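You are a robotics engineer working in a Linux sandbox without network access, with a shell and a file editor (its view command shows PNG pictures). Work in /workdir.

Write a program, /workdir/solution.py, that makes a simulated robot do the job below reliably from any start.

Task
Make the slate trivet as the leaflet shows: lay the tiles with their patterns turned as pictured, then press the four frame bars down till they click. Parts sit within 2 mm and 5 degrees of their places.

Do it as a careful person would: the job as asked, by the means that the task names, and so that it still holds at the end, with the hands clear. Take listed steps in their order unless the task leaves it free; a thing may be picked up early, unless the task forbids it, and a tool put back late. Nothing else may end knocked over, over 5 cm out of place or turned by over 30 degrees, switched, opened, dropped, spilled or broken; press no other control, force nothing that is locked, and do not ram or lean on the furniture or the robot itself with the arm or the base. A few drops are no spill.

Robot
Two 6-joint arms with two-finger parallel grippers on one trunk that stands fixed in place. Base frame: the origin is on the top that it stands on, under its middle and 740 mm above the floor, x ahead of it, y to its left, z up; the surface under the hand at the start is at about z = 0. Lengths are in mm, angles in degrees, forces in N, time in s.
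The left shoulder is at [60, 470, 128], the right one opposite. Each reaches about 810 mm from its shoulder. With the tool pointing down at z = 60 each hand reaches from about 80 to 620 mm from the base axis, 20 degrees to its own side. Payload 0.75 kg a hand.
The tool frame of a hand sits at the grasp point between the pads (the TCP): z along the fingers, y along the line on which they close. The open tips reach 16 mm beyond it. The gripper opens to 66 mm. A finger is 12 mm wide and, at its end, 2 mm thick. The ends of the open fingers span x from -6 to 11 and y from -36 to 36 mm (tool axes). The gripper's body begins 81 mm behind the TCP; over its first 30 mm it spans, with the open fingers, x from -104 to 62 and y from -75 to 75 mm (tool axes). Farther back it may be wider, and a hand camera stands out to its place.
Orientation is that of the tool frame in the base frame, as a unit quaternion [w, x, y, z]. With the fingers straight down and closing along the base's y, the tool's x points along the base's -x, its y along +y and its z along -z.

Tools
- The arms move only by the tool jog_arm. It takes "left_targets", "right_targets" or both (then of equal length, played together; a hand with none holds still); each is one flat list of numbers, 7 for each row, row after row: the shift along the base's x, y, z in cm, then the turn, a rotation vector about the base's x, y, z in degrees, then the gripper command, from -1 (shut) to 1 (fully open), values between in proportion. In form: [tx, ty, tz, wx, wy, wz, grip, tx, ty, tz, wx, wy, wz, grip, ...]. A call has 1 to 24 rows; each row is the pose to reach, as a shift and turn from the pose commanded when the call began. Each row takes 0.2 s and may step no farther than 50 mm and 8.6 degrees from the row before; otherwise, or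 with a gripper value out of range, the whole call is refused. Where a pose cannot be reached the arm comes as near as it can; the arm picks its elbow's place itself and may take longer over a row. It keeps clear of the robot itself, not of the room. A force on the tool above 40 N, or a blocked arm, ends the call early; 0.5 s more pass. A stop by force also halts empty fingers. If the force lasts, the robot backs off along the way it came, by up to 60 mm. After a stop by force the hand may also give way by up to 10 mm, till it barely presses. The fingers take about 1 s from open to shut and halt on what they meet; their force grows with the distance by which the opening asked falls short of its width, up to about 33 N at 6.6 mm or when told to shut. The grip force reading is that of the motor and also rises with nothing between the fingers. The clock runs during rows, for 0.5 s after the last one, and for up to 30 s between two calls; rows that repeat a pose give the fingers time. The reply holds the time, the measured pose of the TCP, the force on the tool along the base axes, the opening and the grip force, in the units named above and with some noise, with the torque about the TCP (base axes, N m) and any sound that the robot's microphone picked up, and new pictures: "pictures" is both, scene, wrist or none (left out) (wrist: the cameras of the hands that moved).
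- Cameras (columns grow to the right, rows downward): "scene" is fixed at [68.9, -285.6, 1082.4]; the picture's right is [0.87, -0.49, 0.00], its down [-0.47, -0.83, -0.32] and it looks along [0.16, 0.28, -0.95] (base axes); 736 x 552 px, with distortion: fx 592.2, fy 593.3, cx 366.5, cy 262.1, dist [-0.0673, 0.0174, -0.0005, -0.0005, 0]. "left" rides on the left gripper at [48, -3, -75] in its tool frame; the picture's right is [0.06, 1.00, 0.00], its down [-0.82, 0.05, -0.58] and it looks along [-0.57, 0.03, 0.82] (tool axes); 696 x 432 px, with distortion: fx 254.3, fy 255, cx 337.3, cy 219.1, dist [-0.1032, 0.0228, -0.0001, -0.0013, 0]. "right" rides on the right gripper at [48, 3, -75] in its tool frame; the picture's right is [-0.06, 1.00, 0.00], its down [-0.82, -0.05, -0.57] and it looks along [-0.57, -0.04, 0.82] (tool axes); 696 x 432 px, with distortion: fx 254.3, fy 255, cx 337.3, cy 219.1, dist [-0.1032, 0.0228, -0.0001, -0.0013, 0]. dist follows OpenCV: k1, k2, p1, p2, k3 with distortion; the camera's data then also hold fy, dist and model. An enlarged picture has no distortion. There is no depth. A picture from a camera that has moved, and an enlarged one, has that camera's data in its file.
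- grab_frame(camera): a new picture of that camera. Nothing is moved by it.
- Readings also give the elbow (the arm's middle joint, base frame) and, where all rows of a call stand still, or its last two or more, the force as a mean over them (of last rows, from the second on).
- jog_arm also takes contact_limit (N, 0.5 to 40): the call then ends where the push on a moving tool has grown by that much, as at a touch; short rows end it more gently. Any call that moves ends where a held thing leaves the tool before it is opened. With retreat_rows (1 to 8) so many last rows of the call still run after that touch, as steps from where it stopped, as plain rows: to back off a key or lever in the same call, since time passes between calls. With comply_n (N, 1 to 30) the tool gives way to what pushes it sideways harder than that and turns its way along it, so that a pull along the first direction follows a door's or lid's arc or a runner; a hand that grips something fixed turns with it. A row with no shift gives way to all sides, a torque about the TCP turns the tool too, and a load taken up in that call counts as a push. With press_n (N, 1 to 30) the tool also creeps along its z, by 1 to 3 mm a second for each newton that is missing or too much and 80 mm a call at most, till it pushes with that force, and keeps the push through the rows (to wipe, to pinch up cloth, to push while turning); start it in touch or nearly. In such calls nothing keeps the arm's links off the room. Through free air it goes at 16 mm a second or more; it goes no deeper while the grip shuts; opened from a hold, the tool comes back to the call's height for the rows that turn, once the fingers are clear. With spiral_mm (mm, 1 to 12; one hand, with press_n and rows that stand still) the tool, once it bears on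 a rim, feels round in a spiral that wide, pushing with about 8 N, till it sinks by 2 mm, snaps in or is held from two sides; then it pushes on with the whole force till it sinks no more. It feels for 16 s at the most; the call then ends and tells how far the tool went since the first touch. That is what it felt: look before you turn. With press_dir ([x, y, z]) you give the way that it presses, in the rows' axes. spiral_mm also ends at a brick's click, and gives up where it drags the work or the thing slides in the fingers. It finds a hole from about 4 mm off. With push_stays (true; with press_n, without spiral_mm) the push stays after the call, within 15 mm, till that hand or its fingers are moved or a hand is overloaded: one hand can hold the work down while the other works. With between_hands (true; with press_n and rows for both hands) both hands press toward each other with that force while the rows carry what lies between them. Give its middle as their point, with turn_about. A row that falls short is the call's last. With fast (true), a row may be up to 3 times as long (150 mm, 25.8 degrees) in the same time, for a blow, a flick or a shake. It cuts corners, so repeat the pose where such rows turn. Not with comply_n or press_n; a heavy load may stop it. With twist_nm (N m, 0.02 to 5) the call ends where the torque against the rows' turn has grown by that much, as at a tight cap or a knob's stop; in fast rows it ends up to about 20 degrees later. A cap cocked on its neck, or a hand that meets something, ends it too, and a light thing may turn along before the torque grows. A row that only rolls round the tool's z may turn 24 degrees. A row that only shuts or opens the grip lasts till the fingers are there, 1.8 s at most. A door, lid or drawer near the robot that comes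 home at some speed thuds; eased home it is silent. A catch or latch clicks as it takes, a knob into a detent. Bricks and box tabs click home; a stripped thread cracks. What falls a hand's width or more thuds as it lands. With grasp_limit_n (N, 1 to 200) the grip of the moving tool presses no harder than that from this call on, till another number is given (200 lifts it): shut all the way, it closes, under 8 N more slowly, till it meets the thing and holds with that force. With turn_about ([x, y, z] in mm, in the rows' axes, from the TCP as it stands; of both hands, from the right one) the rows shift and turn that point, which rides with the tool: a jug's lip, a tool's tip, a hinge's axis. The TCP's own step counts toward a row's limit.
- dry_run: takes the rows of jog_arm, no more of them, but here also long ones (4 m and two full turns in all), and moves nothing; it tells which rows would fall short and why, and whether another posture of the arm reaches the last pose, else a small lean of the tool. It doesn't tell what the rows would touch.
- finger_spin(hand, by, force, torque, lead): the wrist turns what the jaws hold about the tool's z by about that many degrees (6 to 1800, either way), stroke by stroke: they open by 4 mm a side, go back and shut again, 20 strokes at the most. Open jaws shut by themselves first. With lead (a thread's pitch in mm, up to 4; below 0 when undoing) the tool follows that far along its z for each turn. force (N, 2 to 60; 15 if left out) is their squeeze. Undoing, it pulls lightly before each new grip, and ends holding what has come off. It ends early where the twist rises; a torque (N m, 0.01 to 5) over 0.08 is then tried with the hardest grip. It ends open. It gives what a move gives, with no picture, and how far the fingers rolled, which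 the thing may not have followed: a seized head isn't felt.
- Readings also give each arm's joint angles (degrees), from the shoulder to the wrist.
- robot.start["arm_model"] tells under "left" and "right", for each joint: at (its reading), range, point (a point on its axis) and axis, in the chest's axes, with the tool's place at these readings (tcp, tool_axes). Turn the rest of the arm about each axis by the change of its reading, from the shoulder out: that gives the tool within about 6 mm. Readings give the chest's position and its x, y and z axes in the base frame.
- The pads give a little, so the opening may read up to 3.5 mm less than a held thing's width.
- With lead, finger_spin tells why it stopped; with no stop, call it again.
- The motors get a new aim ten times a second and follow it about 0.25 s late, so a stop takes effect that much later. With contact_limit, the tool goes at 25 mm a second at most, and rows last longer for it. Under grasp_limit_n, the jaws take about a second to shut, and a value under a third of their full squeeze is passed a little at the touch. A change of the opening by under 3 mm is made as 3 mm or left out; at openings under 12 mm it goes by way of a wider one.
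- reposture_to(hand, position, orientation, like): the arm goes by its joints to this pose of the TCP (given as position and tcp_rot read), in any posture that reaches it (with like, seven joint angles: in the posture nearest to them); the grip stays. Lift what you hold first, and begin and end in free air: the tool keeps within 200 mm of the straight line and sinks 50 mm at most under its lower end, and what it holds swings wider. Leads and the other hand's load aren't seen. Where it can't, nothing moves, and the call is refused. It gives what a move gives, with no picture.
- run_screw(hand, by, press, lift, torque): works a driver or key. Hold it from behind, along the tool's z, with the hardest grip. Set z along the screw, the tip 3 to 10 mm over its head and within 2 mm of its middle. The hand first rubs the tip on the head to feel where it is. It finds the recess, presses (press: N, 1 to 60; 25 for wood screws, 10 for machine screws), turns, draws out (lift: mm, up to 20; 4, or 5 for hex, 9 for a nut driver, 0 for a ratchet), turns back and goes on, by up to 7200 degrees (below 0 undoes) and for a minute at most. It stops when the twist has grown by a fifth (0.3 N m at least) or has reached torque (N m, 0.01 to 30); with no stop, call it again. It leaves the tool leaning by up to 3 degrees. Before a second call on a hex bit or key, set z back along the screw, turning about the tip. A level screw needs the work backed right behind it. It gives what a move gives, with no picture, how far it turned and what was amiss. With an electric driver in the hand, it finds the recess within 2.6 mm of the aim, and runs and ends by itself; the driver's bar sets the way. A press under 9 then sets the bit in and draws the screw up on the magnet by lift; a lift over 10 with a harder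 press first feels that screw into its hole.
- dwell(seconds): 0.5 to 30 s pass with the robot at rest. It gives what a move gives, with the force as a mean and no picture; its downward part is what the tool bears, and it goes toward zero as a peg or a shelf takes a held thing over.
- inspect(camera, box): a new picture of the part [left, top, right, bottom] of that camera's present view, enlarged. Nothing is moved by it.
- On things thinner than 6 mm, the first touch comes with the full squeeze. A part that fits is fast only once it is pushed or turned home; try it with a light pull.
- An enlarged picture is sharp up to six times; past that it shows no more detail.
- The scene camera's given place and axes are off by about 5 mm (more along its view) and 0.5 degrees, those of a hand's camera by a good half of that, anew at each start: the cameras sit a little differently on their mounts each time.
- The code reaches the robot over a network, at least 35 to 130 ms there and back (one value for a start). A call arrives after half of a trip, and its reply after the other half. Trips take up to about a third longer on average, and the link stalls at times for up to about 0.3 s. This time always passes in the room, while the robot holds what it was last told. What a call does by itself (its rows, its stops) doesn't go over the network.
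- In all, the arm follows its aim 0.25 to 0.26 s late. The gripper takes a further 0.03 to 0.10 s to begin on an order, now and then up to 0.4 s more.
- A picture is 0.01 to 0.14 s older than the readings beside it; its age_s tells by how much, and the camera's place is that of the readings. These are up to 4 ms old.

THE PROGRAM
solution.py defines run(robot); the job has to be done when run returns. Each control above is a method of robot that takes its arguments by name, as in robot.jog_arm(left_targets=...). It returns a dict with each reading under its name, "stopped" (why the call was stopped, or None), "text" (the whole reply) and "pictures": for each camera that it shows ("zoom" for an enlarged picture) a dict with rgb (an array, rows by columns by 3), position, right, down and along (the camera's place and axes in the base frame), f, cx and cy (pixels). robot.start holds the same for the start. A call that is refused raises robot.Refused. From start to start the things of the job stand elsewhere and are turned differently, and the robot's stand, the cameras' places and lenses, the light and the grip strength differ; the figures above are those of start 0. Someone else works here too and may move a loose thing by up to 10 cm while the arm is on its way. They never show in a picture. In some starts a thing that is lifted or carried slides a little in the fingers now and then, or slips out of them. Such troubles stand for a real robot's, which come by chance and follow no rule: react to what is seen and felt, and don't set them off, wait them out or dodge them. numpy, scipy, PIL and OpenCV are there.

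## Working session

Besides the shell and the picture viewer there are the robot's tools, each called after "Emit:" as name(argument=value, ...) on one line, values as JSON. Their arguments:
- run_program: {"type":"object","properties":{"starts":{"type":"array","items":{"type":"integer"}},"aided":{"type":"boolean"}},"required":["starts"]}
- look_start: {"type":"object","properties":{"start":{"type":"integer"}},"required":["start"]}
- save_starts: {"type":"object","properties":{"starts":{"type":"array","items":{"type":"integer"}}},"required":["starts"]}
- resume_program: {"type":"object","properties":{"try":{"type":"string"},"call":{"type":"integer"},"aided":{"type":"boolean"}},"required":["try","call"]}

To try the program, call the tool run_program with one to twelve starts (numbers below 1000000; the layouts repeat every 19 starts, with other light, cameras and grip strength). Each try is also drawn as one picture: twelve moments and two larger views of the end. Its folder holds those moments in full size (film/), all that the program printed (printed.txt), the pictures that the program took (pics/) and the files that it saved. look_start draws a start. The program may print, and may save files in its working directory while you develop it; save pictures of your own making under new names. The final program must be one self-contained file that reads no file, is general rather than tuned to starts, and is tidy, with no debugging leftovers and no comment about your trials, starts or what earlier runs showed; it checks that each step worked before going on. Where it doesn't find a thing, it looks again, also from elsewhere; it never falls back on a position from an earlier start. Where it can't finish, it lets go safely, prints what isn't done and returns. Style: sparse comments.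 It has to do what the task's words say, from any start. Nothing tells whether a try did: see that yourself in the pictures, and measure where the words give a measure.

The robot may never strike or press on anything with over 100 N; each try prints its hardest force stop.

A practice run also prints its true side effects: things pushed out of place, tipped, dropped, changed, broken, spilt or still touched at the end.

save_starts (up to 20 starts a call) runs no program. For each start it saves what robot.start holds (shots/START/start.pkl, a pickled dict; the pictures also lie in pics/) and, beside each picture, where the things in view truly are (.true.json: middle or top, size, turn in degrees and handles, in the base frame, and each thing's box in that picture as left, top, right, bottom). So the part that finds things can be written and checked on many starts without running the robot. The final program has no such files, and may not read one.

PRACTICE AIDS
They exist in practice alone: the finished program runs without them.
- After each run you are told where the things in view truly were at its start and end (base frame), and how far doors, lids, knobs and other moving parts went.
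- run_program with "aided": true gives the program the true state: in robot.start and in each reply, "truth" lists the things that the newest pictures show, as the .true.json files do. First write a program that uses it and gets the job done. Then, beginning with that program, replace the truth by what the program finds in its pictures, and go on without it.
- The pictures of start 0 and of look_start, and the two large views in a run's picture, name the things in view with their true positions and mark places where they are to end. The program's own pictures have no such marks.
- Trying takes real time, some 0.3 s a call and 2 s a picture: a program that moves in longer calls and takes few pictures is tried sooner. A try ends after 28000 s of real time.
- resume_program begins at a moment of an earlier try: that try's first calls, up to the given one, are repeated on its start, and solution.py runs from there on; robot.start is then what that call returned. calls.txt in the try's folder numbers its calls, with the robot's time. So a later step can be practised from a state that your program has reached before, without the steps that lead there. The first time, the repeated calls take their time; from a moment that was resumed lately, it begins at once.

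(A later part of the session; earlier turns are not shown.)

```bash
cd /workdir/dev; cat p2.py p4.py
```

```text
# ---------------------------------------------------------------- edge fitting

class View:
    """One picture with its lens; `given` is the camera's pose as the robot reports it."""

    def __init__(self, picture):
        self.rgb = cv2.GaussianBlur(picture["rgb"].astype(np.float32), (0, 0), 0.7)
        self.size = np.array(self.rgb.shape[1::-1])
        self.focal = np.array([picture["f"], picture.get("fy", picture["f"])])
        self.centre = np.array([picture["cx"], picture["cy"]])
        self.dist = picture.get("dist")
        self.given = frame([picture[k] for k in ("right", "down", "along")], picture["position"])
        self.pose, self.q = self.given, None
        self.clear = np.ones(self.rgb.shape[:2], np.uint8)

    def pixels(self, points):
        xy = np.clip(points[..., :2] / np.maximum(points[..., 2:], 1.0), -20, 20)
        if self.dist is not None:
            k1, k2, p1, p2, k3 = self.dist
            x, y = xy[..., 0], xy[..., 1]
            r = x * x + y * y
            g = 1 + r * (k1 + r * (k2 + r * k3))
            xy = np.stack([x * g + 2 * p1 * x * y + p2 * (r + 2 * x * x),
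                           y * g + 2 * p2 * x * y + p1 * (r + 2 * y * y)], -1)
        return np.clip(xy * self.focal + self.centre, -2e4, 2e4)

    def colours(self, uv):
        maps = uv.reshape(len(uv), -1, 2).astype(np.float32)
        out = cv2.remap(self.rgb, maps, None, cv2.INTER_LINEAR, borderMode=cv2.BORDER_REPLICATE)
        return out.reshape(*uv.shape[:-1], 3)

    def shows(self, uv):
        inside = ((uv > 2) & (uv < self.size - 3)).all(-1)
        at = np.clip(np.rint(uv), 0, self.size - 1).astype(int)
        return inside & (self.clear[at[..., 1], at[..., 0]] > 0)

    def cover(self, points, margin):
        """Marks the outline of these points (camera frame), grown by margin px, as hidden."""
        hull = cv2.convexHull(np.rint(self.pixels(points)).astype(np.int32))
        cv2.fillConvexPoly(self.clear, hull, 0)
        cv2.polylines(self.clear, [hull], True, 0, max(1, int(2 * margin)))

    def flat(self, xs, ys, z):
        """The plane at height z as seen from above: its colours, and where it shows."""
        grid = np.stack([*np.meshgrid(xs, ys, indexing="ij"), np.full((len(xs), len(ys)), z)], -1)
        points = apply(inv(self.pose), grid)
        uv = self.pixels(points)
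        return self.colours(uv), self.shows(uv) & (points[..., 2] > 0.4 * length(points))


ANY, DARK, LIGHT = np.zeros(3), np.full(3, -0.58), np.full(3, 0.58)
WHITE, WOOD = np.array([0.0, 0.35, 0.94]), np.array([0.9, -0.3, -0.3])


def edge(a, b, outward, step, colour=ANY, weight=1.0, plain=False):
    """Short pieces of the line a-b, with the colour's step inward and whether the inside is plain."""
    a, b = np.asarray(a, float), np.asarray(b, float)
    n = max(1, int(round(length(b - a) / step)))
    middles = a + (np.arange(n)[:, None] + 0.5) / n * (b - a)
    rest = np.r_[0.45 * (b - a) / n, outward, colour, weight, plain]
    return np.hstack([middles, np.tile(rest, (n, 1))])


def unhidden(points, boxes):
    """Which points the camera sees past the boxes, each given as (pose, size) in its frame."""
    seen = np.ones(len(points), bool)
    for T, size in boxes:
        start = inv(T)[:3, 3]
        ray = apply(inv(T), points - 0.5 * unit(points)) - start
        ray[abs(ray) < 1e-9] = 1e-9
        half = size / 2 + 0.6 * (X + Y)
        a, b = (-half - start) / ray, (half - start) / ray
        near, far = np.minimum(a, b).max(1), np.maximum(a, b).min(1)
        seen &= ~((near < far) & (near < 1) & (far > 0))
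    return seen


def edge_peaks(view, middle, span, normal, colour, plain, reach, count):
    """Offsets along each normal, and strengths, of the sharpest colour steps within reach."""
    offsets = np.arange(-np.ceil(reach.max()) - 2, np.ceil(reach.max()) + 2.1)
    line = middle[:, None] + offsets[:, None] * normal[:, None]
    strip = line[:, None] + np.linspace(-1, 1, 7)[:, None, None] * span[:, None, None]
    profile = view.colours(strip).mean(1)
    step = profile[:, :-2] - profile[:, 2:]
    signed = (step * colour[:, None]).sum(2)
    slope = np.where(colour.any(1)[:, None], signed, length(step))
    level = profile[:, 1:-1].mean(2)
    slope = slope * (130 / (level + 30)) ** 0.5
    a, b, c = slope[:, :-2], slope[:, 1:-1], slope[:, 2:]
    where = offsets[2:-2] + 0.5 * (a - c) / np.minimum(a - 2 * b + c, -1e-6)
    peak = (b >= a) & (b > c) & (abs(where) <= reach[:, None]) & view.shows(line[:, 2:-2])
    height = np.where(peak, np.maximum(b - 4, 0), 0)
    best = np.argsort(-height, 1)[:, :count]
    height = np.take_along_axis(height, best, 1)
    where = np.clip(np.take_along_axis(where, best, 1), -999, 999)
    spots = middle[:, None, None] + (where[..., None] - (3, 7, 11))[..., None] * normal[:, None, None]
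    sideways = np.linspace(-1, 1, 3)[:, None, None, None] * span[:, None, None, None]
    inside = view.colours(spots[:, None] + sideways).mean(1)
    patchy = length(inside[:, :, 1:] - inside[:, :, :1]).max(2) * plain[:, None]
    return where, height / (height + 14) * (0.35 + 0.65 / (1 + (patchy / 20) ** 4))


class Fit:
    """A fitted pose, the share of its edges that the picture bears out, and its spread."""

    def __init__(self, T, support=0.0, pieces=0, spread=None, score=0.0):
        self.T, self.support, self.pieces, self.score = T, support, pieces, score
        self.spread = np.full(6, 99.0) if spread is None else spread


def fit(view, T, model, doubt, pivot=(0, 0, 0), boxes=(), tries=150):
    """Fits a model's pose T in the camera frame, starting from many guesses at once.

    model(eye) gives the edges seen from eye. doubt is the spread of T: turns about the
    pivot and shifts, in the model's axes. boxes (camera frame) may hide edges.
    """
    doubt = np.asarray(doubt, float)
    rng = np.random.default_rng(0)
    moved, result = np.zeros(6), Fit(T)
    for scale, starts in ((1.0, tries), (0.25, tries // 4), (0.0, 1)):
        now = T @ about(pivot, moved[:3], moved[3:])
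        pieces = model(inv(now)[:3, 3])
        points = apply(now, pieces[:, :3])
        middle = view.pixels(points)
        span = view.pixels(apply(now, pieces[:, :3] + pieces[:, 3:6])) - middle
        keep = (points[:, 2] > 25) & (length(span) > 0.8) & unhidden(points, boxes)
        keep &= view.shows(middle + span) & view.shows(middle - span)
        if keep.sum() < 8:
            return Fit(now)
        pieces, middle, span = pieces[keep], middle[keep], span[keep]
        normal = unit(span) @ np.array([[0.0, 1.0], [-1.0, 0.0]])
        outward = view.pixels(apply(now, pieces[:, :3] + 0.5 * pieces[:, 6:9])) - middle
        normal *= np.where((normal * outward).sum(1) < 0, -1, 1)[:, None]
        J = np.stack([((view.pixels(apply(T @ about(pivot, d[:3], d[3:]), pieces[:, :3])) - middle)
                       * normal).sum(1) / 0.01 for d in moved + 0.01 * np.eye(6)], 1)
        sway = np.minimum(scale * length(J * doubt), 28.0)
        where, strength = edge_peaks(view, middle, span, normal, pieces[:, 9:12], pieces[:, 13],
                                     2.5 * sway + 3.0, 6 if scale else 2)
        weight = pieces[:, 12]
        guesses = rng.normal(size=(starts, 6)) * doubt * scale
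        guesses[0] = 0
        widths = np.geomspace(np.full(len(J), 0.8), 0.8 + 0.45 * sway, 12 if scale else 5)[::-1]
        for width in widths:
            miss = where - (guesses @ J.T)[..., None]
            near = strength * np.exp(-0.5 * (miss / width[:, None]) ** 2)
            share = near / (near.sum(2, keepdims=True) + 0.15)
            trust = share.sum(2) * weight / width ** 2
            pull = (share * miss).sum(2) * weight / width ** 2
            stiffness = np.einsum("sn,ni,nj->sij", trust, J, J, optimize=True) + np.diag(doubt ** -2.0)
            push = pull @ J - (guesses + moved) / doubt ** 2
            guesses = guesses + np.linalg.solve(stiffness, push[..., None])[..., 0]
        miss = where - (guesses @ J.T)[..., None]
        near = (strength * np.exp(-0.5 * (miss / (1.0 + 0.04 * sway[:, None])) ** 2)).max(2)
        scores = (np.log1p(near / 0.15) - 0.7) @ weight - 0.5 * (((guesses + moved) / doubt) ** 2).sum(1)
        best = scores.argmax()
        moved = moved + guesses[best]
        result = Fit(T @ about(pivot, moved[:3], moved[3:]),
                     (near[best] > 0.15) @ weight / weight.sum(), len(J),
                     np.sqrt(np.diag(np.linalg.inv(stiffness[best]))), scores[best])
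        result.dbg = (pieces, middle, normal, where, strength, miss[best], near[best])  # DEV
    return result



# ---------------------------------------------------------------- the arms

class Trouble(Exception):
    """A step did not work out as it should."""


JOINTS = [0, 1, 3, 4, 5, 6]
PLAY = np.array([0.12, 0.6, 0.35, 0.15, 0.2, 0.15])
STIFFNESS = np.array([1.0, 3.5, 2.5, 1.5, 2.5, 1.0])  # N m per degree
TIP = shifted(3.5, 0, 16) @ pose((0, 180, 0))
OPEN = 66.0
# Spread of an arm's unknowns: joint zeros, sag, hand mount, and the robot's pose in the world.
ARM_DOUBT = np.r_[[2.5] * 6, 0.3, 0.3, [0.4] * 3, [1.0] * 3, 0.05, 0.05, 2.0, 30, 30, 1.0]


class Arm:
    """One arm, moved in the world frame through a model that its camera keeps calibrated."""

    def __init__(self, robot, side):
        self.robot, self.side = robot, side
        self.sign = 1 if side == "left" else -1
        model = robot.start["arm_model"][side]
        chest = np.array(robot.start["chest position"])
        self.zero = np.array(model["at"], float)[JOINTS]
        self.limits = np.array(model["range"], float)[JOINTS]
        self.pivots = np.array(model["point"])[JOINTS] + chest
        self.axes = unit(np.array(model["axis"])[JOINTS])
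        self.tool = frame(model["tool_axes"], model["tcp"] + chest)
        self.stand, self.errors, self.sightings = np.eye(4), np.zeros(len(ARM_DOUBT)), []
        self.rest, self.sounds, self.strains = shifted(270, self.sign * 430, 220), Counter(), {}
        self.read(robot.start)
        self.aim, self.slack, self.bias, self.grip = self.q, np.zeros(6), np.zeros(6), OPEN
        self.mount = inv(self.chain(self.q)[0]) @ View(robot.start["pictures"][side]).given
        self.eye = inv(TIP) @ self.mount

    def chain(self, q):
        """The tool's pose and each joint's pivot and axis, in the robot's frame."""
        T, pivots, axes = np.eye(4), [], []
        for pivot, axis, angle in zip(self.pivots, self.axes, q - self.zero):
            pivots.append(apply(T, pivot))
            axes.append(T[:3, :3] @ axis)
            link = pose(axis * angle)
            link[:3, 3] = pivot - link[:3, :3] @ pivot
            T = T @ link
        return T @ self.tool, np.array(pivots), np.array(axes)

    def jacobian(self, q):
        T, pivots, axes = self.chain(q)
        return T, np.vstack([axes.T, np.radians(np.cross(axes, T[:3, 3] - pivots)).T])

    def placed(self, errors=None):
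        """The robot's frame in the world."""
        errors = self.errors if errors is None else errors
        return pose(errors[14:17], errors[17:]) @ self.stand

    def shoulder(self):
        return apply(self.placed(), self.pivots[1])

    def hand(self, q=None, errors=None):
        q = self.q if q is None else q
        errors = self.errors if errors is None else errors
        upper, fore = np.sin(np.radians(q[1] + 11)), np.cos(np.radians(q[1] + q[2] - 90))
        true = q + errors[:6] + np.r_[0, errors[6] * (upper + fore), errors[7] * fore, 0, 0, 0]
        return self.placed(errors) @ self.chain(true)[0] @ TIP @ pose(errors[8:11], errors[11:14])

    def joints_for(self, tool, q):
        """The joint readings, near q, at which the robot reports this tool pose."""
        for _ in range(4):
            T, J = self.jacobian(q)
            J = J / np.repeat([0.06, 0.04], 3)[:, None]
            miss = np.r_[gap(T, tool)] / np.repeat([0.06, 0.04], 3)
            q = q + np.linalg.solve(J.T @ J + 10 * np.eye(6), J.T @ miss)
        return q

    def read(self, reply):
        w, *xyz = reply[self.side + "_tcp_rot"]
        tool = frame(Rotation.from_quat([*xyz, w]).as_matrix().T, reply[self.side + "_position"])
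        self.q = self.joints_for(tool, np.array(reply[self.side + "_joint angles"], float)[JOINTS])
        self.opening = reply[self.side + "_grip_width"]
        self.force = np.array(reply[self.side + "_force"])
        self.sounds.update(sound for sound in ("snap", "click", "pop") if sound in str(reply.get("heard")))

    def solve(self, T, q=None):
        """Joints that put the hand at T, or None if it is out of reach."""
        robot = self.placed()
        if q is None:
            out = apply(inv(robot), apply(T, 200 * Z)) - self.pivots[1]
            bearing = -self.sign * np.degrees(np.arctan2(out[1], out[0]))
            q = np.array([bearing, 20, 80, 0, 80, wrap(bearing + self.sign * heading(T))])
        for _ in range(25):
            turn, shift = gap(self.hand(q), T)
            if length(turn) < 0.01 and length(shift) < 0.03:
                inside = (q > self.limits[:, 0] + 6) & (q < self.limits[:, 1] - 6)
                return q if inside.all() and q[2] > 30 else None
            J = self.jacobian(q + self.errors[:6])[1]
            tip = robot[:3, :3].T @ (shift + np.cross(np.radians(turn), T[:3, :3] @ TIP[:3, 3]))
            step = np.linalg.solve(J.T @ J + 1e-3 * np.eye(6), J.T @ np.r_[turn @ robot[:3, :3], tip])
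            q = q + step * min(1, 20 / abs(step).max())
        return None

    def line(self, start, end, step=25.0):
        """Joints along the straight way between two postures."""
        a, b = self.hand(start)[:3, 3], self.hand(end)[:3, 3]
        count = int(max(length(b - a) / step, abs(end - start).max() / 6)) + 1
        way = []
        for t in np.arange(1, count) / count:
            q = start + t * (end - start)
            T = self.hand(q)
            T[:3, 3] = a + t * (b - a)
            straight = self.solve(T, q)
            way.append(q if straight is None else straight)
        return way + [end]

    def send(self, aims):
        """Commands these joints, a row or more each."""
        rows, last = [], self.aim
        for aim in aims:
            turn, shift = gap(self.chain(last)[0], self.chain(aim)[0])
            count = int(max(length(turn) / 8, length(shift) / 45)) + 1
            rows += list(np.linspace(last, aim, count + 1)[1:])
            last = aim
        for first in range(0, len(rows), 20):
            start, targets = self.chain(self.aim)[0], []
            for aim in rows[first:first + 20]:
                turn, shift = gap(start, self.chain(aim)[0])
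                targets += [*(shift / 10), *turn, self.grip / 33 - 1]
            reply = self.robot.jog_arm(**{self.side + "_targets": [float(v) for v in targets]})
            self.aim = aim
            self.read(reply)
            if reply["stopped"]:
                self.aim, self.slack, self.bias = self.q, np.zeros(6), np.zeros(6)
                raise Trouble(f"the {self.side} arm was stopped: {reply['stopped']}")

    def follow(self, way, touching=False):
        """Runs through these joints, leading each by its friction. In free air it ends unloaded."""
        last, aims = self.aim - self.bias - self.slack if touching else self.q, []
        if not touching:
            self.bias = self.aim - self.q - self.slack
        for q in way:
            self.slack = np.clip(self.slack + 4 * (q - last), -PLAY, PLAY)
            aims.append(q + self.bias + self.slack)
            last = q
        aims += [aims[-1]] * 2
        if not touching:
            aims.append(aims[-1] - self.slack)
            self.slack = np.zeros(6)
        self.send(aims)
        if not touching:
            self.bias = self.aim - self.q

    def goal(self, T):
        q = self.solve(T, self.q)
        q = self.solve(T) if q is None else q
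        if q is None:
            raise Trouble("a pose is out of reach")
        return q

    def go(self, T, within=3.0, rounds=4, step=20.0):
        """Moves the hand straight to T and corrects until it is within so many mm (or mm per axis)."""
        goal = self.goal(T)
        for _ in range(rounds):
            self.follow(self.line(self.q, goal, step))
            turn, shift = gap(self.hand(), T)
            if (abs(shift) < within).all() and length(turn) < 0.7 * np.max(within) or length(self.force) > 7.5:
                break

    def push(self, T, force=(0, 0, 0), steps=3):
        """Aims at T against what the hand touches, and so far past it that the soft joints give this force."""
        goal, last = self.goal(T), self.aim - self.bias - self.slack
        _, pivots, axes = self.chain(goal)
        into = inv(self.placed())
        torques = np.cross(axes, apply(into, T[:3, 3]) - pivots) @ into[:3, :3] @ force / 1000
        self.follow(np.linspace(last, goal + torques / STIFFNESS, steps + 1)[1:], touching=True)

    def ease(self, T):
        """Moves on to T, making up for the error so far, and leaves the joints loaded as they are."""
        self.bias = self.aim - self.q - self.slack
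        self.push(T)

    def feel(self):
        """Presses down lightly and feels round in a spiral until the held part sinks."""
        rows = {self.side + "_targets": [0, 0, 0, 0, 0, 0, self.grip / 33 - 1] * 6}
        self.read(self.robot.jog_arm(**rows, press_n=2, press_dir=[0, 0, -1], spiral_mm=4))
        self.aim, self.slack, self.bias = self.q, np.zeros(6), np.zeros(6)

    def relax(self):
        self.slack = np.zeros(6)
        self.send(np.linspace(self.aim, self.q + self.bias, 3)[1:])

    def set_grip(self, opening):
        self.grip = float(np.clip(opening, 0, OPEN))
        self.send([self.aim] * 3)

    def look(self, box=None):
        """A picture from the hand's camera; its `pose` is the camera's place in the world."""
        if box is None:
            picture = self.robot.grab_frame(camera=self.side)["pictures"][self.side]
        else:
            picture = self.robot.inspect(camera=self.side, box=[int(v) for v in box])["pictures"]["zoom"]
        view = View(picture)
        self.q = view.q = self.joints_for(view.given @ inv(self.mount), self.q)
        view.pose = self.hand() @ self.eye
        for finger in finger_shapes(self.opening):
            view.cover(apply(inv(self.eye), finger), 0.012 * view.focal[0])
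        return view

    def find_fingers(self):
        """Measures where the camera really sits from the open fingertips."""
        view = self.look((200, 110, 480, 284))
        view.clear[:] = 1
        found = fit(view, inv(self.mount) @ TIP, lambda eye: finger_edges(self.opening),
                    [0.3, 0.3, 0.3, 3.5, 3.5, 3.5], tries=600)
        say("fingers", self.side, found.support, inv(found.T)[:3, 3])  # DEV
        if found.support > 0.85:
            self.eye = inv(found.T)
        return found.support > 0.85

    def learn(self, view, base):
        """Refines the arm's model from a fit of the base in one of its pictures."""
        self.sightings = self.sightings[:4] + self.sightings[4:][-9:]
        noise = np.hypot(base.spread / 2, np.repeat([0.12, 0.35], 3))
        self.sightings.append((view.q, inv(base.T) @ inv(self.eye), noise))

        def misses(errors):
            return np.concatenate([np.r_[gap(self.hand(q, errors), seen)] / noise
                                   for q, seen, noise in self.sightings])

        for _ in range(3 if len(self.sightings) < 5 else 1):
            miss = misses(self.errors)
            J = np.stack([misses(self.errors + d) - miss for d in np.diag(ARM_DOUBT * 1e-3)], 1) / 1e-3
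            weight = 1 / (1 + (miss / 3) ** 2) if len(self.sightings) > 4 else np.ones(len(miss))
            self.errors = self.errors - ARM_DOUBT * np.linalg.solve(
                (J.T * weight) @ J + np.eye(J.shape[1]), (J.T * weight) @ miss + self.errors / ARM_DOUBT)
        view.pose, self.strains = self.hand(view.q) @ self.eye, {}
```

```bash
cd /workdir/dev; cat p1.py p3.py; cat mk.sh final.sh lib.py util.py
```

```text
"""Lays the tiles of the slate trivet and presses its frame bars home.

Every part is found in pictures by fitting its edges. The hand cameras measure the
part and the base together, so that the soft arms' errors drop out.
"""
import itertools
from collections import Counter, namedtuple

import cv2
import numpy as np
from scipy.spatial.transform import Rotation

X, Y, Z = np.eye(3)


# ---------------------------------------------------------------- poses

def pose(turn=(0, 0, 0), shift=(0, 0, 0)):
    """4x4 pose from a rotation vector in degrees and a shift in mm."""
    T = np.eye(4)
    T[:3, :3] = cv2.Rodrigues(np.radians(np.asarray(turn, float)))[0]
    T[:3, 3] = shift
    return T


def shifted(x=0.0, y=0.0, z=0.0):
    return pose(shift=(x, y, z))


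def frame(axes, origin):
    """The pose whose x, y and z axes are nearest to those given."""
    u, _, vt = np.linalg.svd(np.array(axes, float).T)
    T = pose(shift=origin)
    T[:3, :3] = u @ vt
    return T


def inv(T):
    U = np.eye(4)
    U[:3, :3] = T[:3, :3].T
    U[:3, 3] = -T[:3, :3].T @ T[:3, 3]
    return U


def apply(T, points):
    return np.asarray(points, float) @ T[:3, :3].T + T[:3, 3]


def turn_of(T):
    return Rotation.from_matrix(T[:3, :3]).as_rotvec(degrees=True)


def gap(A, B):
    """Turn and shift, in the common frame's axes, that lead from pose A to pose B."""
    return turn_of(B[:3, :3] @ A[:3, :3].T), B[:3, 3] - A[:3, 3]


def about(point, turn, shift=(0, 0, 0)):
    return pose(shift=np.add(point, shift)) @ pose(turn) @ pose(shift=np.negative(point))


def heading(T):
    return np.degrees(np.arctan2(T[1, 0], T[0, 0]))


def lean(T):
    return np.degrees(np.arccos(np.clip(T[2, 2], -1, 1)))


def wrap(angle, period=360.0):
    return (angle + period / 2) % period - period / 2


def length(v):
    return np.linalg.norm(v, axis=-1)


def unit(v):
    return v / (length(v)[..., None] + 1e-12)



# ---------------------------------------------------------------- the things
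# World frame: origin in the middle of the base's top face, x away from the robot, z up.
# Hand frame: origin between the fingertips, z up the fingers, y along the jaws, camera at -x.

PITCH, RIB_WIDTH, RIB_TOP = 52.0, 2.45, 3.0
BASE = np.array([193.0, 245.0])
MAT_TOP, TABLE_TOP = -10.0, -22.0
MAT = np.array([(-187.0, -364.0), (112.0, 364.0)])
PEG_RADIUS, PEG_TOP, HOLE_RADIUS = 3.5, 11.0, 3.8
PEGS = {"short": (50.6, 114.4), "long": (88.45, 86.0)}
HOLES = {"short": 50.6, "long": 86.0}
TILE = np.array([48.0, 48.0, 10.0])
SIZES = {"sun": TILE, "rust": TILE, "gray": TILE, "corner": TILE,
         "short": np.array([157.0, 17.0, 12.0]), "long": np.array([243.0, 17.0, 12.0])}
SIGNS = list(itertools.product((-1, 1), repeat=2))
CORNERS = np.array(list(itertools.product((-0.5, 0.5), repeat=3)))
PEG_FEET = np.array([(a * x, b * y, 0.0) for x, y in PEGS.values() for a, b in SIGNS])


def base_edges(eye):
    found = []
    for axis, (n, m) in enumerate(((3, 4), (4, 3))):
        u, v = np.eye(3)[axis], np.eye(3)[1 - axis]
        for i, j, s in itertools.product(range(n + 1), range(m), (-1, 1)):
            across = (i - n / 2) * PITCH + s * RIB_WIDTH / 2
            c = u * across + v * (j - (m - 1) / 2) * PITCH + Z * RIB_TOP
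            facing = (eye[axis] - across) * s > 0
            found.append(edge(c - 21 * v, c + 21 * v, s * u, 10, WHITE, 0.5 if facing else 1.0))
        for s in (-1, 1):
            c, half = s * u * BASE[axis] / 2, BASE[1 - axis] / 2 - 28
            if (eye - c) @ u * s < 0:
                found.append(edge(c - half * v, c + half * v, s * u, 10, WOOD))
    for foot, s in itertools.product(PEG_FEET, (-1, 1)):
        side = s * unit(np.cross(Z, eye - foot))
        c = foot + side * PEG_RADIUS
        found.append(edge(c + Z, c + 7 * Z, side, 3, DARK))
    return np.vstack(found)


def polygon(corners, colour, step):
    corners = np.asarray(corners, float)
    return np.vstack([edge(a, b, unit(np.cross(b - a, Z)), step, colour)
                      for a, b in zip(corners, np.roll(corners, -1, 0))])


def arc(centre, radius, angles):
    return [np.add(centre, (radius * np.cos(a), radius * np.sin(a), 0)) for a in np.radians(angles)]


# The patterns end just short of the sides named with them, and stand in for those sides.
PATTERNS = {"sun": (polygon(arc((23.2, 0, 5.3), 17.15, np.linspace(90, 270, 9)), DARK, 6), X),
            "corner": (polygon([(23.4, 23.4, 5.4), (-23.45, 23.4, 5.4), (23.4, -23.45, 5.4)], LIGHT, 6), X + Y)}


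def part_edges(kind, eye):
    half, found, bordered = SIZES[kind] / 2, [], ANY
    if kind in PATTERNS:
        pattern, bordered = PATTERNS[kind]
        found.append(pattern)
    for axis, (a, b) in itertools.product(range(3), SIGNS):
        along, u, v = np.eye(3)[axis], a * np.eye(3)[(axis + 1) % 3], b * np.eye(3)[(axis + 2) % 3]
        c = (u + v) * half
        top = c[2] * eye[2] > 0
        if max(unit(eye - c) @ u, unit(eye - c) @ v) > 0.02 and not (top and c @ bordered > 0):
            reach = along * (half - 1.5)
            found.append(edge(c - reach, c + reach, u + v, 5 + half[axis] / 20, ANY,
                              1.0 if top else 0.35, top and kind not in HOLES))
    if kind in HOLES and abs(unit(eye)[2]) > 0.3:
        for s in (-1, 1):
            centre = s * HOLES[kind], 0, np.sign(eye[2]) * half[2]
            found.append(polygon(arc(centre, HOLE_RADIUS * 1.05, range(0, 360, 45)), DARK, 9))
    return np.vstack(found)


def trivet_edges(laid, eye):
    found = [base_edges(eye)]
    for part in laid:
        pieces = part_edges(part.kind, apply(inv(part.T), eye))
        pieces = pieces[pieces[:, 12] == 1]
        pieces[:, :9] = (pieces[:, :9].reshape(-1, 3) @ part.T[:3, :3].T).reshape(-1, 9)
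        pieces[:, :3] += part.T[:3, 3]
        pieces[:, 12] = 0.4
        found.append(pieces)
    return np.vstack(found)


def finger_edges(opening):
    found = []
    for s in (-1, 1):
        far, near = np.array([5.03, s * opening / 2, 0]), np.array([-5.03, s * opening / 2, 0])
        outer = near + s * 1.1 * Y
        up_far, up_outer = np.array([0.263, s * 0.051, 1]), np.array([-0.208, s * 0.415, 1])
        found += [edge(near + 0.8 * X, far - 0.8 * X, -Z, 2.4, DARK, 2.0),
                  edge(far + up_far, far + 16 * up_far, X, 3, DARK),
                  edge(outer + up_outer, outer + 19 * up_outer, -X - Z, 3, DARK)]
    return np.vstack(found)


BLADE = np.array([(-5, 0, 0), (5, 0, 0), (-5, 1.2, 0), (5, 1.2, 0),
                  (-17, 25, 57), (-17, 3, 57), (20, 2.8, 56), (20, 25, 56)], float)
KNUCKLE = np.array([(-19, 6, 58), (-21, 38, 59), (-8, 60, 76), (20, 2.8, 56), (18, 4, 85), (18, 60, 85)])


def finger_shapes(opening):
    return [(shape + Y * opening / 2) * (1, s, 1) for shape in (BLADE, KNUCKLE) for s in (-1, 1)]
cd /workdir/dev; cat p1.py p2.py p3.py p4.py p5.py p6.py p7.py logw.py state.py $@ wrap.py > ../solution.py; python3 -m py_compile ../solution.py
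cd /workdir/dev
cat p1.py p2.py p3.py p4.py p5.py p6.py p7.py | grep -v '# DEV' | python3 -c "
import sys,re
s=sys.stdin.read()
s=re.sub(r'\n{4,}','\n\n\n',s)
s=re.sub(r'\n{3,}(?=    )','\n\n',s)
open('/workdir/solution.py','w').write(s)
"
python3 -m py_compile ../solution.py; wc ../solution.py
grep -n "say(\|tag(\|dbg\|report(\|open(\|pickle\|truth" ../solution.py
python3 -m pyflakes ../solution.py 2>&1 | head
from util import *
for f in ('p1','p2','p3','p4','p5','p6','p7','state'):
    if os.path.exists(f'/workdir/dev/{f}.py'): exec(compile(open(f'/workdir/dev/{f}.py').read(),f+'.py','exec'))
def show(v,f,rgb=None):
    a=np.clip(v.rgb,0,255).astype(np.uint8).copy() if rgb is None else rgb
    if not hasattr(f,'dbg'): return a
    pieces,near=f.dbg[0],f.dbg[6]
    for uv,n in zip(v.pixels(apply(f.T,pieces[:,:3])),near):
        cv2.circle(a,(int(uv[0]*16),int(uv[1]*16)),20,(0,0,255) if n>.15 else (255,0,0),-1,cv2.LINE_AA,4)
    return a
class Fake:
    def __init__(s,i): s.start=pickle.load(open(f'/workdir/shots/{i}/start.pkl','rb'))
def truth(i):
    t={}
    for f in glob.glob(f'/workdir/shots/{i%19}/pics/*.true.json'):
        for a in json.load(open(f))['things']: t[(a['name'],tuple(a['centre']))]=a
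    return list(t.values())
def views(run,want=None):
    run=run if os.path.isdir(run) else glob.glob(f'/workdir/runs/{int(run):03d}_*')[0]
    F={f[0]:f for f in frames(run)};out=[]
    for n in pickle.load(open(run+'/notes.pkl','rb')):
        if not isinstance(n,dict) or 'index' not in n: continue
        tag=n['tag'][0] if isinstance(n['tag'],tuple) else n['tag']
        if want and tag not in want: continue
        f=F[n['index']];v=View(pic(list(f[4].values())[0]));v.pose=n['pose'];v.q=n['q'];v.n=n;v.file=list(f[4].values())[0]
        for g in finger_shapes(n['opening']): v.cover(apply(inv(n['eye']),g),0.012*v.focal[0])
        out.append(v)
    return out
def half(a,k=2): return cv2.resize(np.clip(a,0,255).astype(np.uint8),None,fx=1/k,fy=1/k,interpolation=cv2.INTER_AREA)
NAMES={'corner tile':'corner','rust tile':'rust','gray tile':'gray','half sun tile':'sun','long frame bar':'long','short frame bar':'short'}
def say(*a): print(*a)
def tag(t): pass
import json,pickle,glob,os,numpy as np,cv2
from PIL import Image
np.set_printoptions(precision=2,suppress=True,linewidth=170)
def pic(path):
    d=json.load(open(path[:-4]+'.json')); d={k:(np.array(v) if isinstance(v,list) else v) for k,v in d.items()}
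    d['rgb']=np.array(Image.open(path).convert('RGB')); return d
def log(run): return pickle.load(open(run+'/log.pkl','rb'))
def save(name,im): Image.fromarray(np.clip(im,0,255).astype(np.uint8)).save('/workdir/tmp/'+name+'.png')
def tile(ims,cols):
    h=max(i.shape[0] for i in ims);w=max(i.shape[1] for i in ims);rows=-(-len(ims)//cols)
    o=np.zeros((h*rows,w*cols,3),np.uint8)
    for n,i in enumerate(ims): o[n//cols*h:n//cols*h+i.shape[0],n%cols*w:n%cols*w+i.shape[1]]=np.clip(i,0,255)
    return o
def frames(run):
    L=log(run);g={}
    for f in sorted(glob.glob(run+'/pics/*.png')): g.setdefault(int(os.path.basename(f).split('_')[0]),[]).append(f)
    ks=sorted(g);out=[];j=0
    for i,(n,k,r) in enumerate(L):
        if 'left_position' in r: last=r
        if r['pictures']:
            out.append((i,n,k,last,{os.path.basename(f)[:-4].split('_')[1]:f for f in g[ks[j]]}));j+=1
    return out
```

```bash
cd /workdir/dev; cat p5.py; head -60 ../runs/029_start91/calls.txt | cut -c1-200; ls ../runs/029_start91/pics | head -50
```

```text
# ---------------------------------------------------------------- finding things

def spot_base(view):
    """The wooden base amid the green mat, in the frame of the view's pose; None if unseen."""
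    xs, ys = np.arange(0, 660, 3.0), np.arange(-450, 450, 3.0)
    rgb, seen = view.flat(xs, ys, -TABLE_TOP)
    green = (rgb[..., 1] - rgb[..., 0]) / (rgb[..., 1] + rgb[..., 0] + 20)
    green = (np.clip((green - 0.02) / 0.07, -1, 1) * seen).astype(np.float32)
    grid = np.stack([*np.meshgrid(*[np.arange(-60, 61) * 3.0] * 2, indexing="ij"), np.zeros((121, 121))], -1)
    best, place = 0.6, None
    for yaw in range(-12, 13, 3):
        beyond = (abs(apply(pose(-Z * yaw), grid)[..., :2]) - BASE / 2).max(-1)
        ring, rim = (beyond > 0) & (beyond < 20), (beyond < 0) & (beyond > -20)
        score = cv2.filter2D(green, -1, (ring / ring.sum() - rim / rim.sum()).astype(np.float32))
        i, j = np.unravel_index(score.argmax(), score.shape)
        if score[i, j] > best:
            best, place = score[i, j], pose(Z * yaw, (xs[i], ys[j], -TABLE_TOP))
    return place


class Part:
    """A tile or a bar. A sun's half disc lies at its +x, a corner's cream at its +x +y."""

    def __init__(self, kind, T, score=0.0):
        self.kind, self.T, self.score = kind, T, score
        self.place, self.nudged = None, False
        self.face, self.top = None, None  # a bar's grain as last seen, and before it was first lifted

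    @property
    def size(self):
        return SIZES[self.kind]

    def box(self):
        return self.T, self.size

    def roll(self):
        """How a bar lies turned about its length: 0, +-90 on its side, or +-180 upside down."""
        return 90 * round(np.degrees(np.arctan2(self.T[2, 1], self.T[2, 2])) / 90) * (self.kind in HOLES)

    def width(self, in_hand):
        return abs(np.round(in_hand[1, :3])) @ self.size


def tones(rgb):
    """Redness, yellowness and lightness."""
    log = np.log(rgb + 8)
    return np.stack([log[..., 0] - log[..., 1], log[..., 1] - log[..., 2], log.mean(-1)], -1)


def read_pattern(view, T):
    """The kind of the tile at T, and T turned to match its pattern; None if it is no tile."""
    x, y = (a.ravel() for a in np.meshgrid(*[np.linspace(-20, 20, 17)] * 2))
    best, result = 1.0, None
    for quarter in range(4):
        turned = T @ pose(Z * 90 * quarter)
        uv = view.pixels(apply(inv(view.pose) @ turned, np.stack([x, y, 0 * x + TILE[2] / 2], 1)))
        tone, seen = tones(view.colours(uv)), view.shows(uv)
        disc = np.hypot(x - 23, y)
        for kind, one, other, channel, least in (("corner", x + y > 4, x + y < -4, 2, 0.15),
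                                                 ("sun", disc < 12, disc > 21, 0, 0.14)):
            one, other = tone[one & seen], tone[other & seen]
            if len(one) < 8 or len(other) < 8:
                continue
            contrast = (np.percentile(one[:, channel], 15) - np.percentile(other[:, channel], 85)) / least
            if contrast > best and abs(np.median(other[:, 0]) - 0.02) < 0.17:
                best, result = contrast, (kind, turned)
    if result or seen.sum() < 60:
        return result
    low, high = np.percentile(tone[seen], (8, 92), axis=0)
    if low[0] > 0.26 or low[0] > max(0.15, high[1]):
        return "rust", T
    if low[0] > -0.16 and high[0] < 0.13 and high[1] < 0.07 and high[2] - low[2] < 0.5 and low[2] > 3.9:
        return "gray", T
    return None


def read_grain(view, bar):
    """The streaks of the wood on a bar's upper face; zero where the view does not show them."""
    along = np.arange(0.5, bar.size[0] / 2 - 2)
    along = along[abs(along - HOLES[bar.kind]) > 7]
    grid = np.stack(np.meshgrid(np.r_[-along[::-1], along], np.linspace(-5.5, 5.5, 12), bar.size[2] / 2), -1)[:, :, 0]
    uv = view.pixels(apply(inv(view.pose) @ bar.T, grid))
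    red, seen = np.log(view.colours(uv)[..., 0] + 8), view.shows(uv).all(0)
    return (cv2.GaussianBlur((red - red.mean(0)) * seen, (0, 0), 3, sigmaY=0.7) * seen).ravel()


def likeness(grain, other):
    return max(unit(grain * (turned != 0)) @ unit(turned * (grain != 0)) for turned in (other, other[::-1]))


def recognise(view, kind, T):
    """What the colours say of a part fitted at T: its kind and pose, or None."""
    if kind not in HOLES:
        return read_pattern(view, T)
    if (abs(T[:2, 3]) < BASE / 2 + 5).all():  # the base's pale rim and its pegs have a bar's edges
        spine = apply(T, np.linspace(-X, X, 25) * HOLES[kind]) + Z * SIZES[kind][2] / 2
        uv = view.pixels(apply(inv(view.pose), spine))
        tone = tones(view.colours(uv))[view.shows(uv)]
        if T[2, 3] < 1 or T[2, 3] < 12 and len(tone) and np.median(tone[:, 0] - tone[:, 1] / 2) < 0.085:
            return None
    return kind, T


def measure(view, kind, T, doubt, others=(), tries=150):
    """Fits a part near the world pose T; the result is a world pose too."""
    into = inv(view.pose)
    found = fit(view, into @ T, lambda eye: part_edges(kind, eye), doubt,
                boxes=[(into @ other.T, other.size) for other in others], tries=tries)
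    found.T = view.pose @ found.T
    return found


def off_the_mat(xy):
    return np.r_[xy - np.clip(xy, MAT[0] + 14, MAT[1] - 14), 0]


def resting_poses(kind, xy, yaw):
    """The ways in which a part seen at xy may lie: flat, on its side, or over the mat's or base's edge."""
    size, flat, outside = SIZES[kind], pose(Z * yaw, (*xy, 0)), off_the_mat(xy)
    floors = [MAT_TOP] * int(length(outside) < 26) + [TABLE_TOP] * int(length(outside) > 16)
    if (abs(xy) < BASE / 2 + 10).all():
        floors = [0.0, TILE[2]]
    poses = [shifted(z=z + size[2] / 2) @ flat for z in floors]
    if kind in HOLES:
        poses += [shifted(z=z + size[1] / 2) @ flat @ pose(X * 90) for z in floors]
    if 0 < length(outside) < (85 if kind in HOLES else 50):
        hinge = unit(np.cross(Z, outside))
        turns = [hinge * 14, hinge * 26]
        if kind in HOLES:
            along, across = flat[:3, 0], flat[:3, 1]
            turns = [across * np.sign(across @ hinge) * a + along * np.sign(along @ hinge) * b
                     for a, b in ((7, 0), (4, 14), (2, 30))]
        poses += [about((*xy, MAT_TOP + 2), turn) @ shifted(z=MAT_TOP + 2) @ flat for turn in turns]
    beside = np.r_[xy - np.clip(xy, 15 - BASE / 2, BASE / 2 - 15), 0]
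    if kind not in HOLES and 0 < length(beside) < 45:
        poses += [about((*xy, z), unit(np.cross(Z, beside)) * angle) @ shifted(z=z) @ flat
                  for angle, z in ((16, 1), (32, 7), (48, 11))]
    return poses


def bar_guesses(xy, yaw, seen):
    """The bars of which a red streak of the length seen may be a piece."""
    guesses = []
    for kind in HOLES:
        rest = (SIZES[kind][0] - seen) / 2
        if rest > -20:
            shifts = (-rest, rest) if rest > 9 else (0,)
            guesses += [(kind, xy + along * pose(Z * yaw)[:2, 0], yaw) for along in shifts]
    return guesses


def identify(view, guesses, others=(), spread=4.0):
    """The part that the view shows, given guesses (kind, xy, yaw) at it; or None."""
    best = None
    for kind, xy, yaw in guesses:
        doubt = (8, 3, 2, spread * 1.5, spread, spread) if kind in HOLES else (5, 5, 6, spread, spread, 3)
        for T in resting_poses(kind, xy, yaw):
            found = measure(view, kind, T, doubt, others)
            found = measure(view, kind, found.T, np.multiply(doubt, 0.5), others, 40)
            named, score = recognise(view, kind, found.T), found.score * found.support ** 3
            if named and found.support > 0.7 and found.pieces > 14 and TABLE_TOP - 4 < found.T[2, 3] < 35:
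                if score > (best.score if best else 10):
                    best = Part(*named, score)
    if best and best.kind in PATTERNS:
        best.T = measure(view, best.kind, best.T, (3, 3, 2, 1.5, 1.5, 4), others, 40).T
    # A bar clicks only the right way up; one that has rolled off the mat has its top facing outward.
    if best and best.T[:3, 2] @ (off_the_mat(best.T[:2, 3]) if best.roll() % 180 else Z) < 0:
        best.T = best.T @ pose(X * 180)
    return best


def is_new(view, part, known):
    """Whether the part is other than the known ones; a picture tells little along its line of sight."""
    sight = unit(part.T[:3, 3] - view.pose[:3, 3])
    for other in known:
        between = part.T[:3, 3] - other.T[:3, 3]
        if length(np.cross(sight, between) if other.kind == part.kind else between) < 8:
            return False
    return True


def off_limits(points, robot):
    """Where, on the table, the leaflet and the robot's own feet stand."""
    own = apply(inv(robot), points)[..., :2]
    return ((length(own) < 58) | (length(abs(own) - (60, 470)) < 112) | (own[..., 0] < 20)
            | (abs(own[..., 1]) > 580) | (points[..., 0] > 230)
            | (points[..., 0] > 146) & (abs(points[..., 1]) < 225))


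def typical(tone, expected, within):
    near = tone[abs(tone[:, 0] - expected[0]) < within, :2]
    return np.median(near, 0) if len(near) > 300 else np.asarray(expected)


def proposals(views, robot, known=()):
    """Where colours that are neither mat nor wood hint at parts: a list of guesses for each."""
    step, level = 1.5, -4.0
    xs, ys = np.arange(-400, 240, step), np.arange(-660, 660, step)
    grid = np.stack([*np.meshgrid(xs, ys, indexing="ij"), np.full((len(xs), len(ys)), level)], -1)
    free = ~off_limits(grid, robot)
    on_mat = ((grid[..., :2] > MAT[0]) & (grid[..., :2] < MAT[1])).all(-1)
    green = (cv2.erode(on_mat.astype(np.uint8), np.ones((17, 17))) > 0) & (abs(grid[..., :2]) > BASE / 2 + 14).any(-1)
    best = np.full(free.shape, 0.55)
    odd, red = np.zeros((2, *free.shape), np.uint8)
    for view in views:
        rgb, seen = view.flat(xs, ys, level)
        tone = tones(rgb)
        wood = typical(tone[~on_mat & free & seen], (0.19, 0.32), 0.1)
        mat = typical(tone[green & seen], wood - (0.37, 0.14), 0.1)
        redness, yellowness = tone[..., 0] - wood[0], tone[..., 1] - wood[1]
        reddish = (redness > 0) & (redness - 0.5 * yellowness > 0.075) | green & (redness > -0.04)
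        pale = (tone[..., 0] > mat[0] + 0.075) & (green | (redness + 0.5 * yellowness < -0.14))
        steep = -unit(grid - view.pose[:3, 3])[..., 2] * (seen & free)
        use = steep > best
        best[use], red[use], odd[use] = steep[use], reddish[use], (reddish | pale)[use]
    for part in known:
        outline = (apply(part.T, CORNERS * (part.size + 3))[:, 1::-1] - (ys[0], xs[0])) / step
        for mask in (odd, red):
            cv2.fillConvexPoly(mask, cv2.convexHull(np.rint(outline).astype(np.int32)), 0)

    def disc(diameter):
        return cv2.getStructuringElement(cv2.MORPH_ELLIPSE, (int(diameter / step) | 1,) * 2)

    def world(column, row):
        return np.array([xs[0] + row * step, ys[0] + column * step])

    odd = cv2.morphologyEx(cv2.morphologyEx(odd, cv2.MORPH_CLOSE, disc(4)), cv2.MORPH_OPEN, disc(8))
    filled = cv2.filter2D(odd.astype(np.float32), -1, disc(56) / disc(56).sum())
    filled *= cv2.filter2D(odd.astype(np.float32), -1, disc(34) / disc(34).sum()) > 0.85
    smooth = cv2.GaussianBlur(odd.astype(np.float32), (0, 0), 2)
    slope = cv2.Sobel(smooth, -1, 0, 1) + 1j * cv2.Sobel(smooth, -1, 1, 0)
    hints, thin = [], red & odd
    while filled.max() > 0.55 and len(hints) < 30:
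        row, column = np.unravel_index(filled.argmax(), filled.shape)
        near = slope[max(row - 22, 0):row + 23, max(column - 22, 0):column + 23]
        hints.append([("rust", world(column, row), np.degrees(np.angle((near ** 4).sum())) / 4)])
        cv2.circle(filled, (int(column), int(row)), int(38 / step), 0, -1)
    thin &= 1 - cv2.dilate(cv2.morphologyEx(odd, cv2.MORPH_OPEN, disc(36)), disc(18))
    thin = cv2.morphologyEx(thin, cv2.MORPH_CLOSE, disc(12))
    for contour in cv2.findContours(thin, cv2.RETR_EXTERNAL, cv2.CHAIN_APPROX_NONE)[0]:
        middle, (a, b), angle = cv2.minAreaRect(contour)
        reach, yaw = max(a, b) * step, 90 - angle if a > b else -angle
        if reach > 90:
            hints.append(bar_guesses(world(*middle), yaw, min(reach, SIZES["long"][0])))
        elif 24 < reach < 44:  # the half disc of a sun whose cream looks like the table
            hints += [[("rust", world(*middle) + s * 14.5 * pose(Z * yaw)[:2, 1], yaw)] for s in (-1, 1)]
    proposals.dbg = (odd, thin, best)  # DEV
    return hints


def parts_in(views, robot, known=()):
    """All parts, besides the known ones, that these views show."""
    parts = []
    for guesses in proposals(views, robot, known):
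        outline = np.vstack([apply(pose(Z * yaw, (*xy, -4)), CORNERS * SIZES[kind] * scale)
                             for kind, xy, yaw in guesses for scale in (0.4, 0.8, 1.2)])

        def worth(view):
            share = view.shows(view.pixels(apply(inv(view.pose), outline))).mean()
            return share and 4 * share + unit(view.pose[:3, 3] - outline.mean(0))[2]

        for view in sorted(filter(worth, views), key=worth, reverse=True)[:2]:
            part = identify(view, guesses, known)
            if part and is_new(view, part, [*parts, *known]):
                parts.append(part)
            if part:
                break
    return parts


def part_on_trivet(view, kind, known):
    """A part of this kind that lies astray on the trivet, where colours tell little; or None."""
    model, yaws = (kind, range(0, 180, 15)) if kind in HOLES else ("rust", range(0, 90, 18))
    fits = [measure(view, model, pose(Z * yaw, (x, y, 13)), (5, 5, 5, 6, 6, 4), tries=24)
            for x, y, yaw in itertools.product(range(-100, 101, 20), range(-120, 121, 20), yaws)]
    fits = [found for found in fits if all(length(found.T[:3, 3] - other.T[:3, 3]) > 7 for other in known)]
    for found in sorted(fits, key=lambda found: -found.score)[:8]:
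        part = identify(view, [(model, found.T[:2, 3], heading(found.T))], known, 2.0)
        if part and part.kind == kind and is_new(view, part, known):
            return part
    return None
1 1.2 s jog_arm
2 1.3 s inspect
3 2.6 s jog_arm
4 2.7 s inspect
5 6.0 s jog_arm
6 8.8 s jog_arm
7 13.6 s jog_arm
8 14.4 s jog_arm
9 15.8 s jog_arm
10 15.9 s inspect
11 18.6 s jog_arm
12 18.7 s inspect
13 23.6 s jog_arm
14 24.9 s jog_arm
15 25.1 s inspect
16 29.1 s jog_arm
17 29.2 s inspect
18 34.1 s jog_arm
19 37.8 s jog_arm
20 37.9 s inspect
21 42.7 s jog_arm
22 43.7 s jog_arm
23 48.4 s jog_arm
24 49.4 s jog_arm
25 50.8 s jog_arm
26 50.9 s inspect
27 53.4 s jog_arm
28 53.5 s inspect
29 58.5 s jog_arm
30 59.7 s jog_arm
31 59.8 s inspect
32 63.7 s jog_arm
33 63.8 s inspect
34 68.7 s jog_arm
35 72.5 s jog_arm
36 72.6 s inspect
37 77.5 s jog_arm
38 80.5 s jog_arm
39 80.6 s inspect
40 81.9 s jog_arm
41 86.6 s jog_arm
42 88.8 s jog_arm
43 88.9 s inspect
44 89.0 s inspect
45 91.4 s jog_arm
46 91.5 s inspect
47 91.6 s inspect
48 94.1 s jog_arm
49 94.2 s inspect
50 94.3 s inspect
51 96.3 s jog_arm
52 96.4 s inspect
53 96.5 s inspect
54 97.8 s jog_arm
55 101.2 s jog_arm
56 104.5 s jog_arm
57 104.6 s inspect
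58 104.7 s inspect
59 107.2 s jog_arm
60 107.3 s inspect
000_left.json
000_left.png
000_right.json
000_right.png
000_scene.json
000_scene.png
002_zoom.json
002_zoom.png
004_zoom.json
004_zoom.png
012_zoom.json
012_zoom.png
014_zoom.json
014_zoom.png
019_zoom.json
019_zoom.png
021_zoom.json
021_zoom.png
025_zoom.json
025_zoom.png
033_zoom.json
033_zoom.png
036_zoom.json
036_zoom.png
040_zoom.json
040_zoom.png
043_zoom.json
043_zoom.png
047_zoom.json
047_zoom.png
051_zoom.json
051_zoom.png
056_zoom.json
056_zoom.png
057_zoom.json
057_zoom.png
059_zoom.json
059_zoom.png
060_zoom.json
060_zoom.png
063_zoom.json
063_zoom.png
064_zoom.json
064_zoom.png
066_zoom.json
066_zoom.png
067_zoom.json
067_zoom.png
072_zoom.json
072_zoom.png
```

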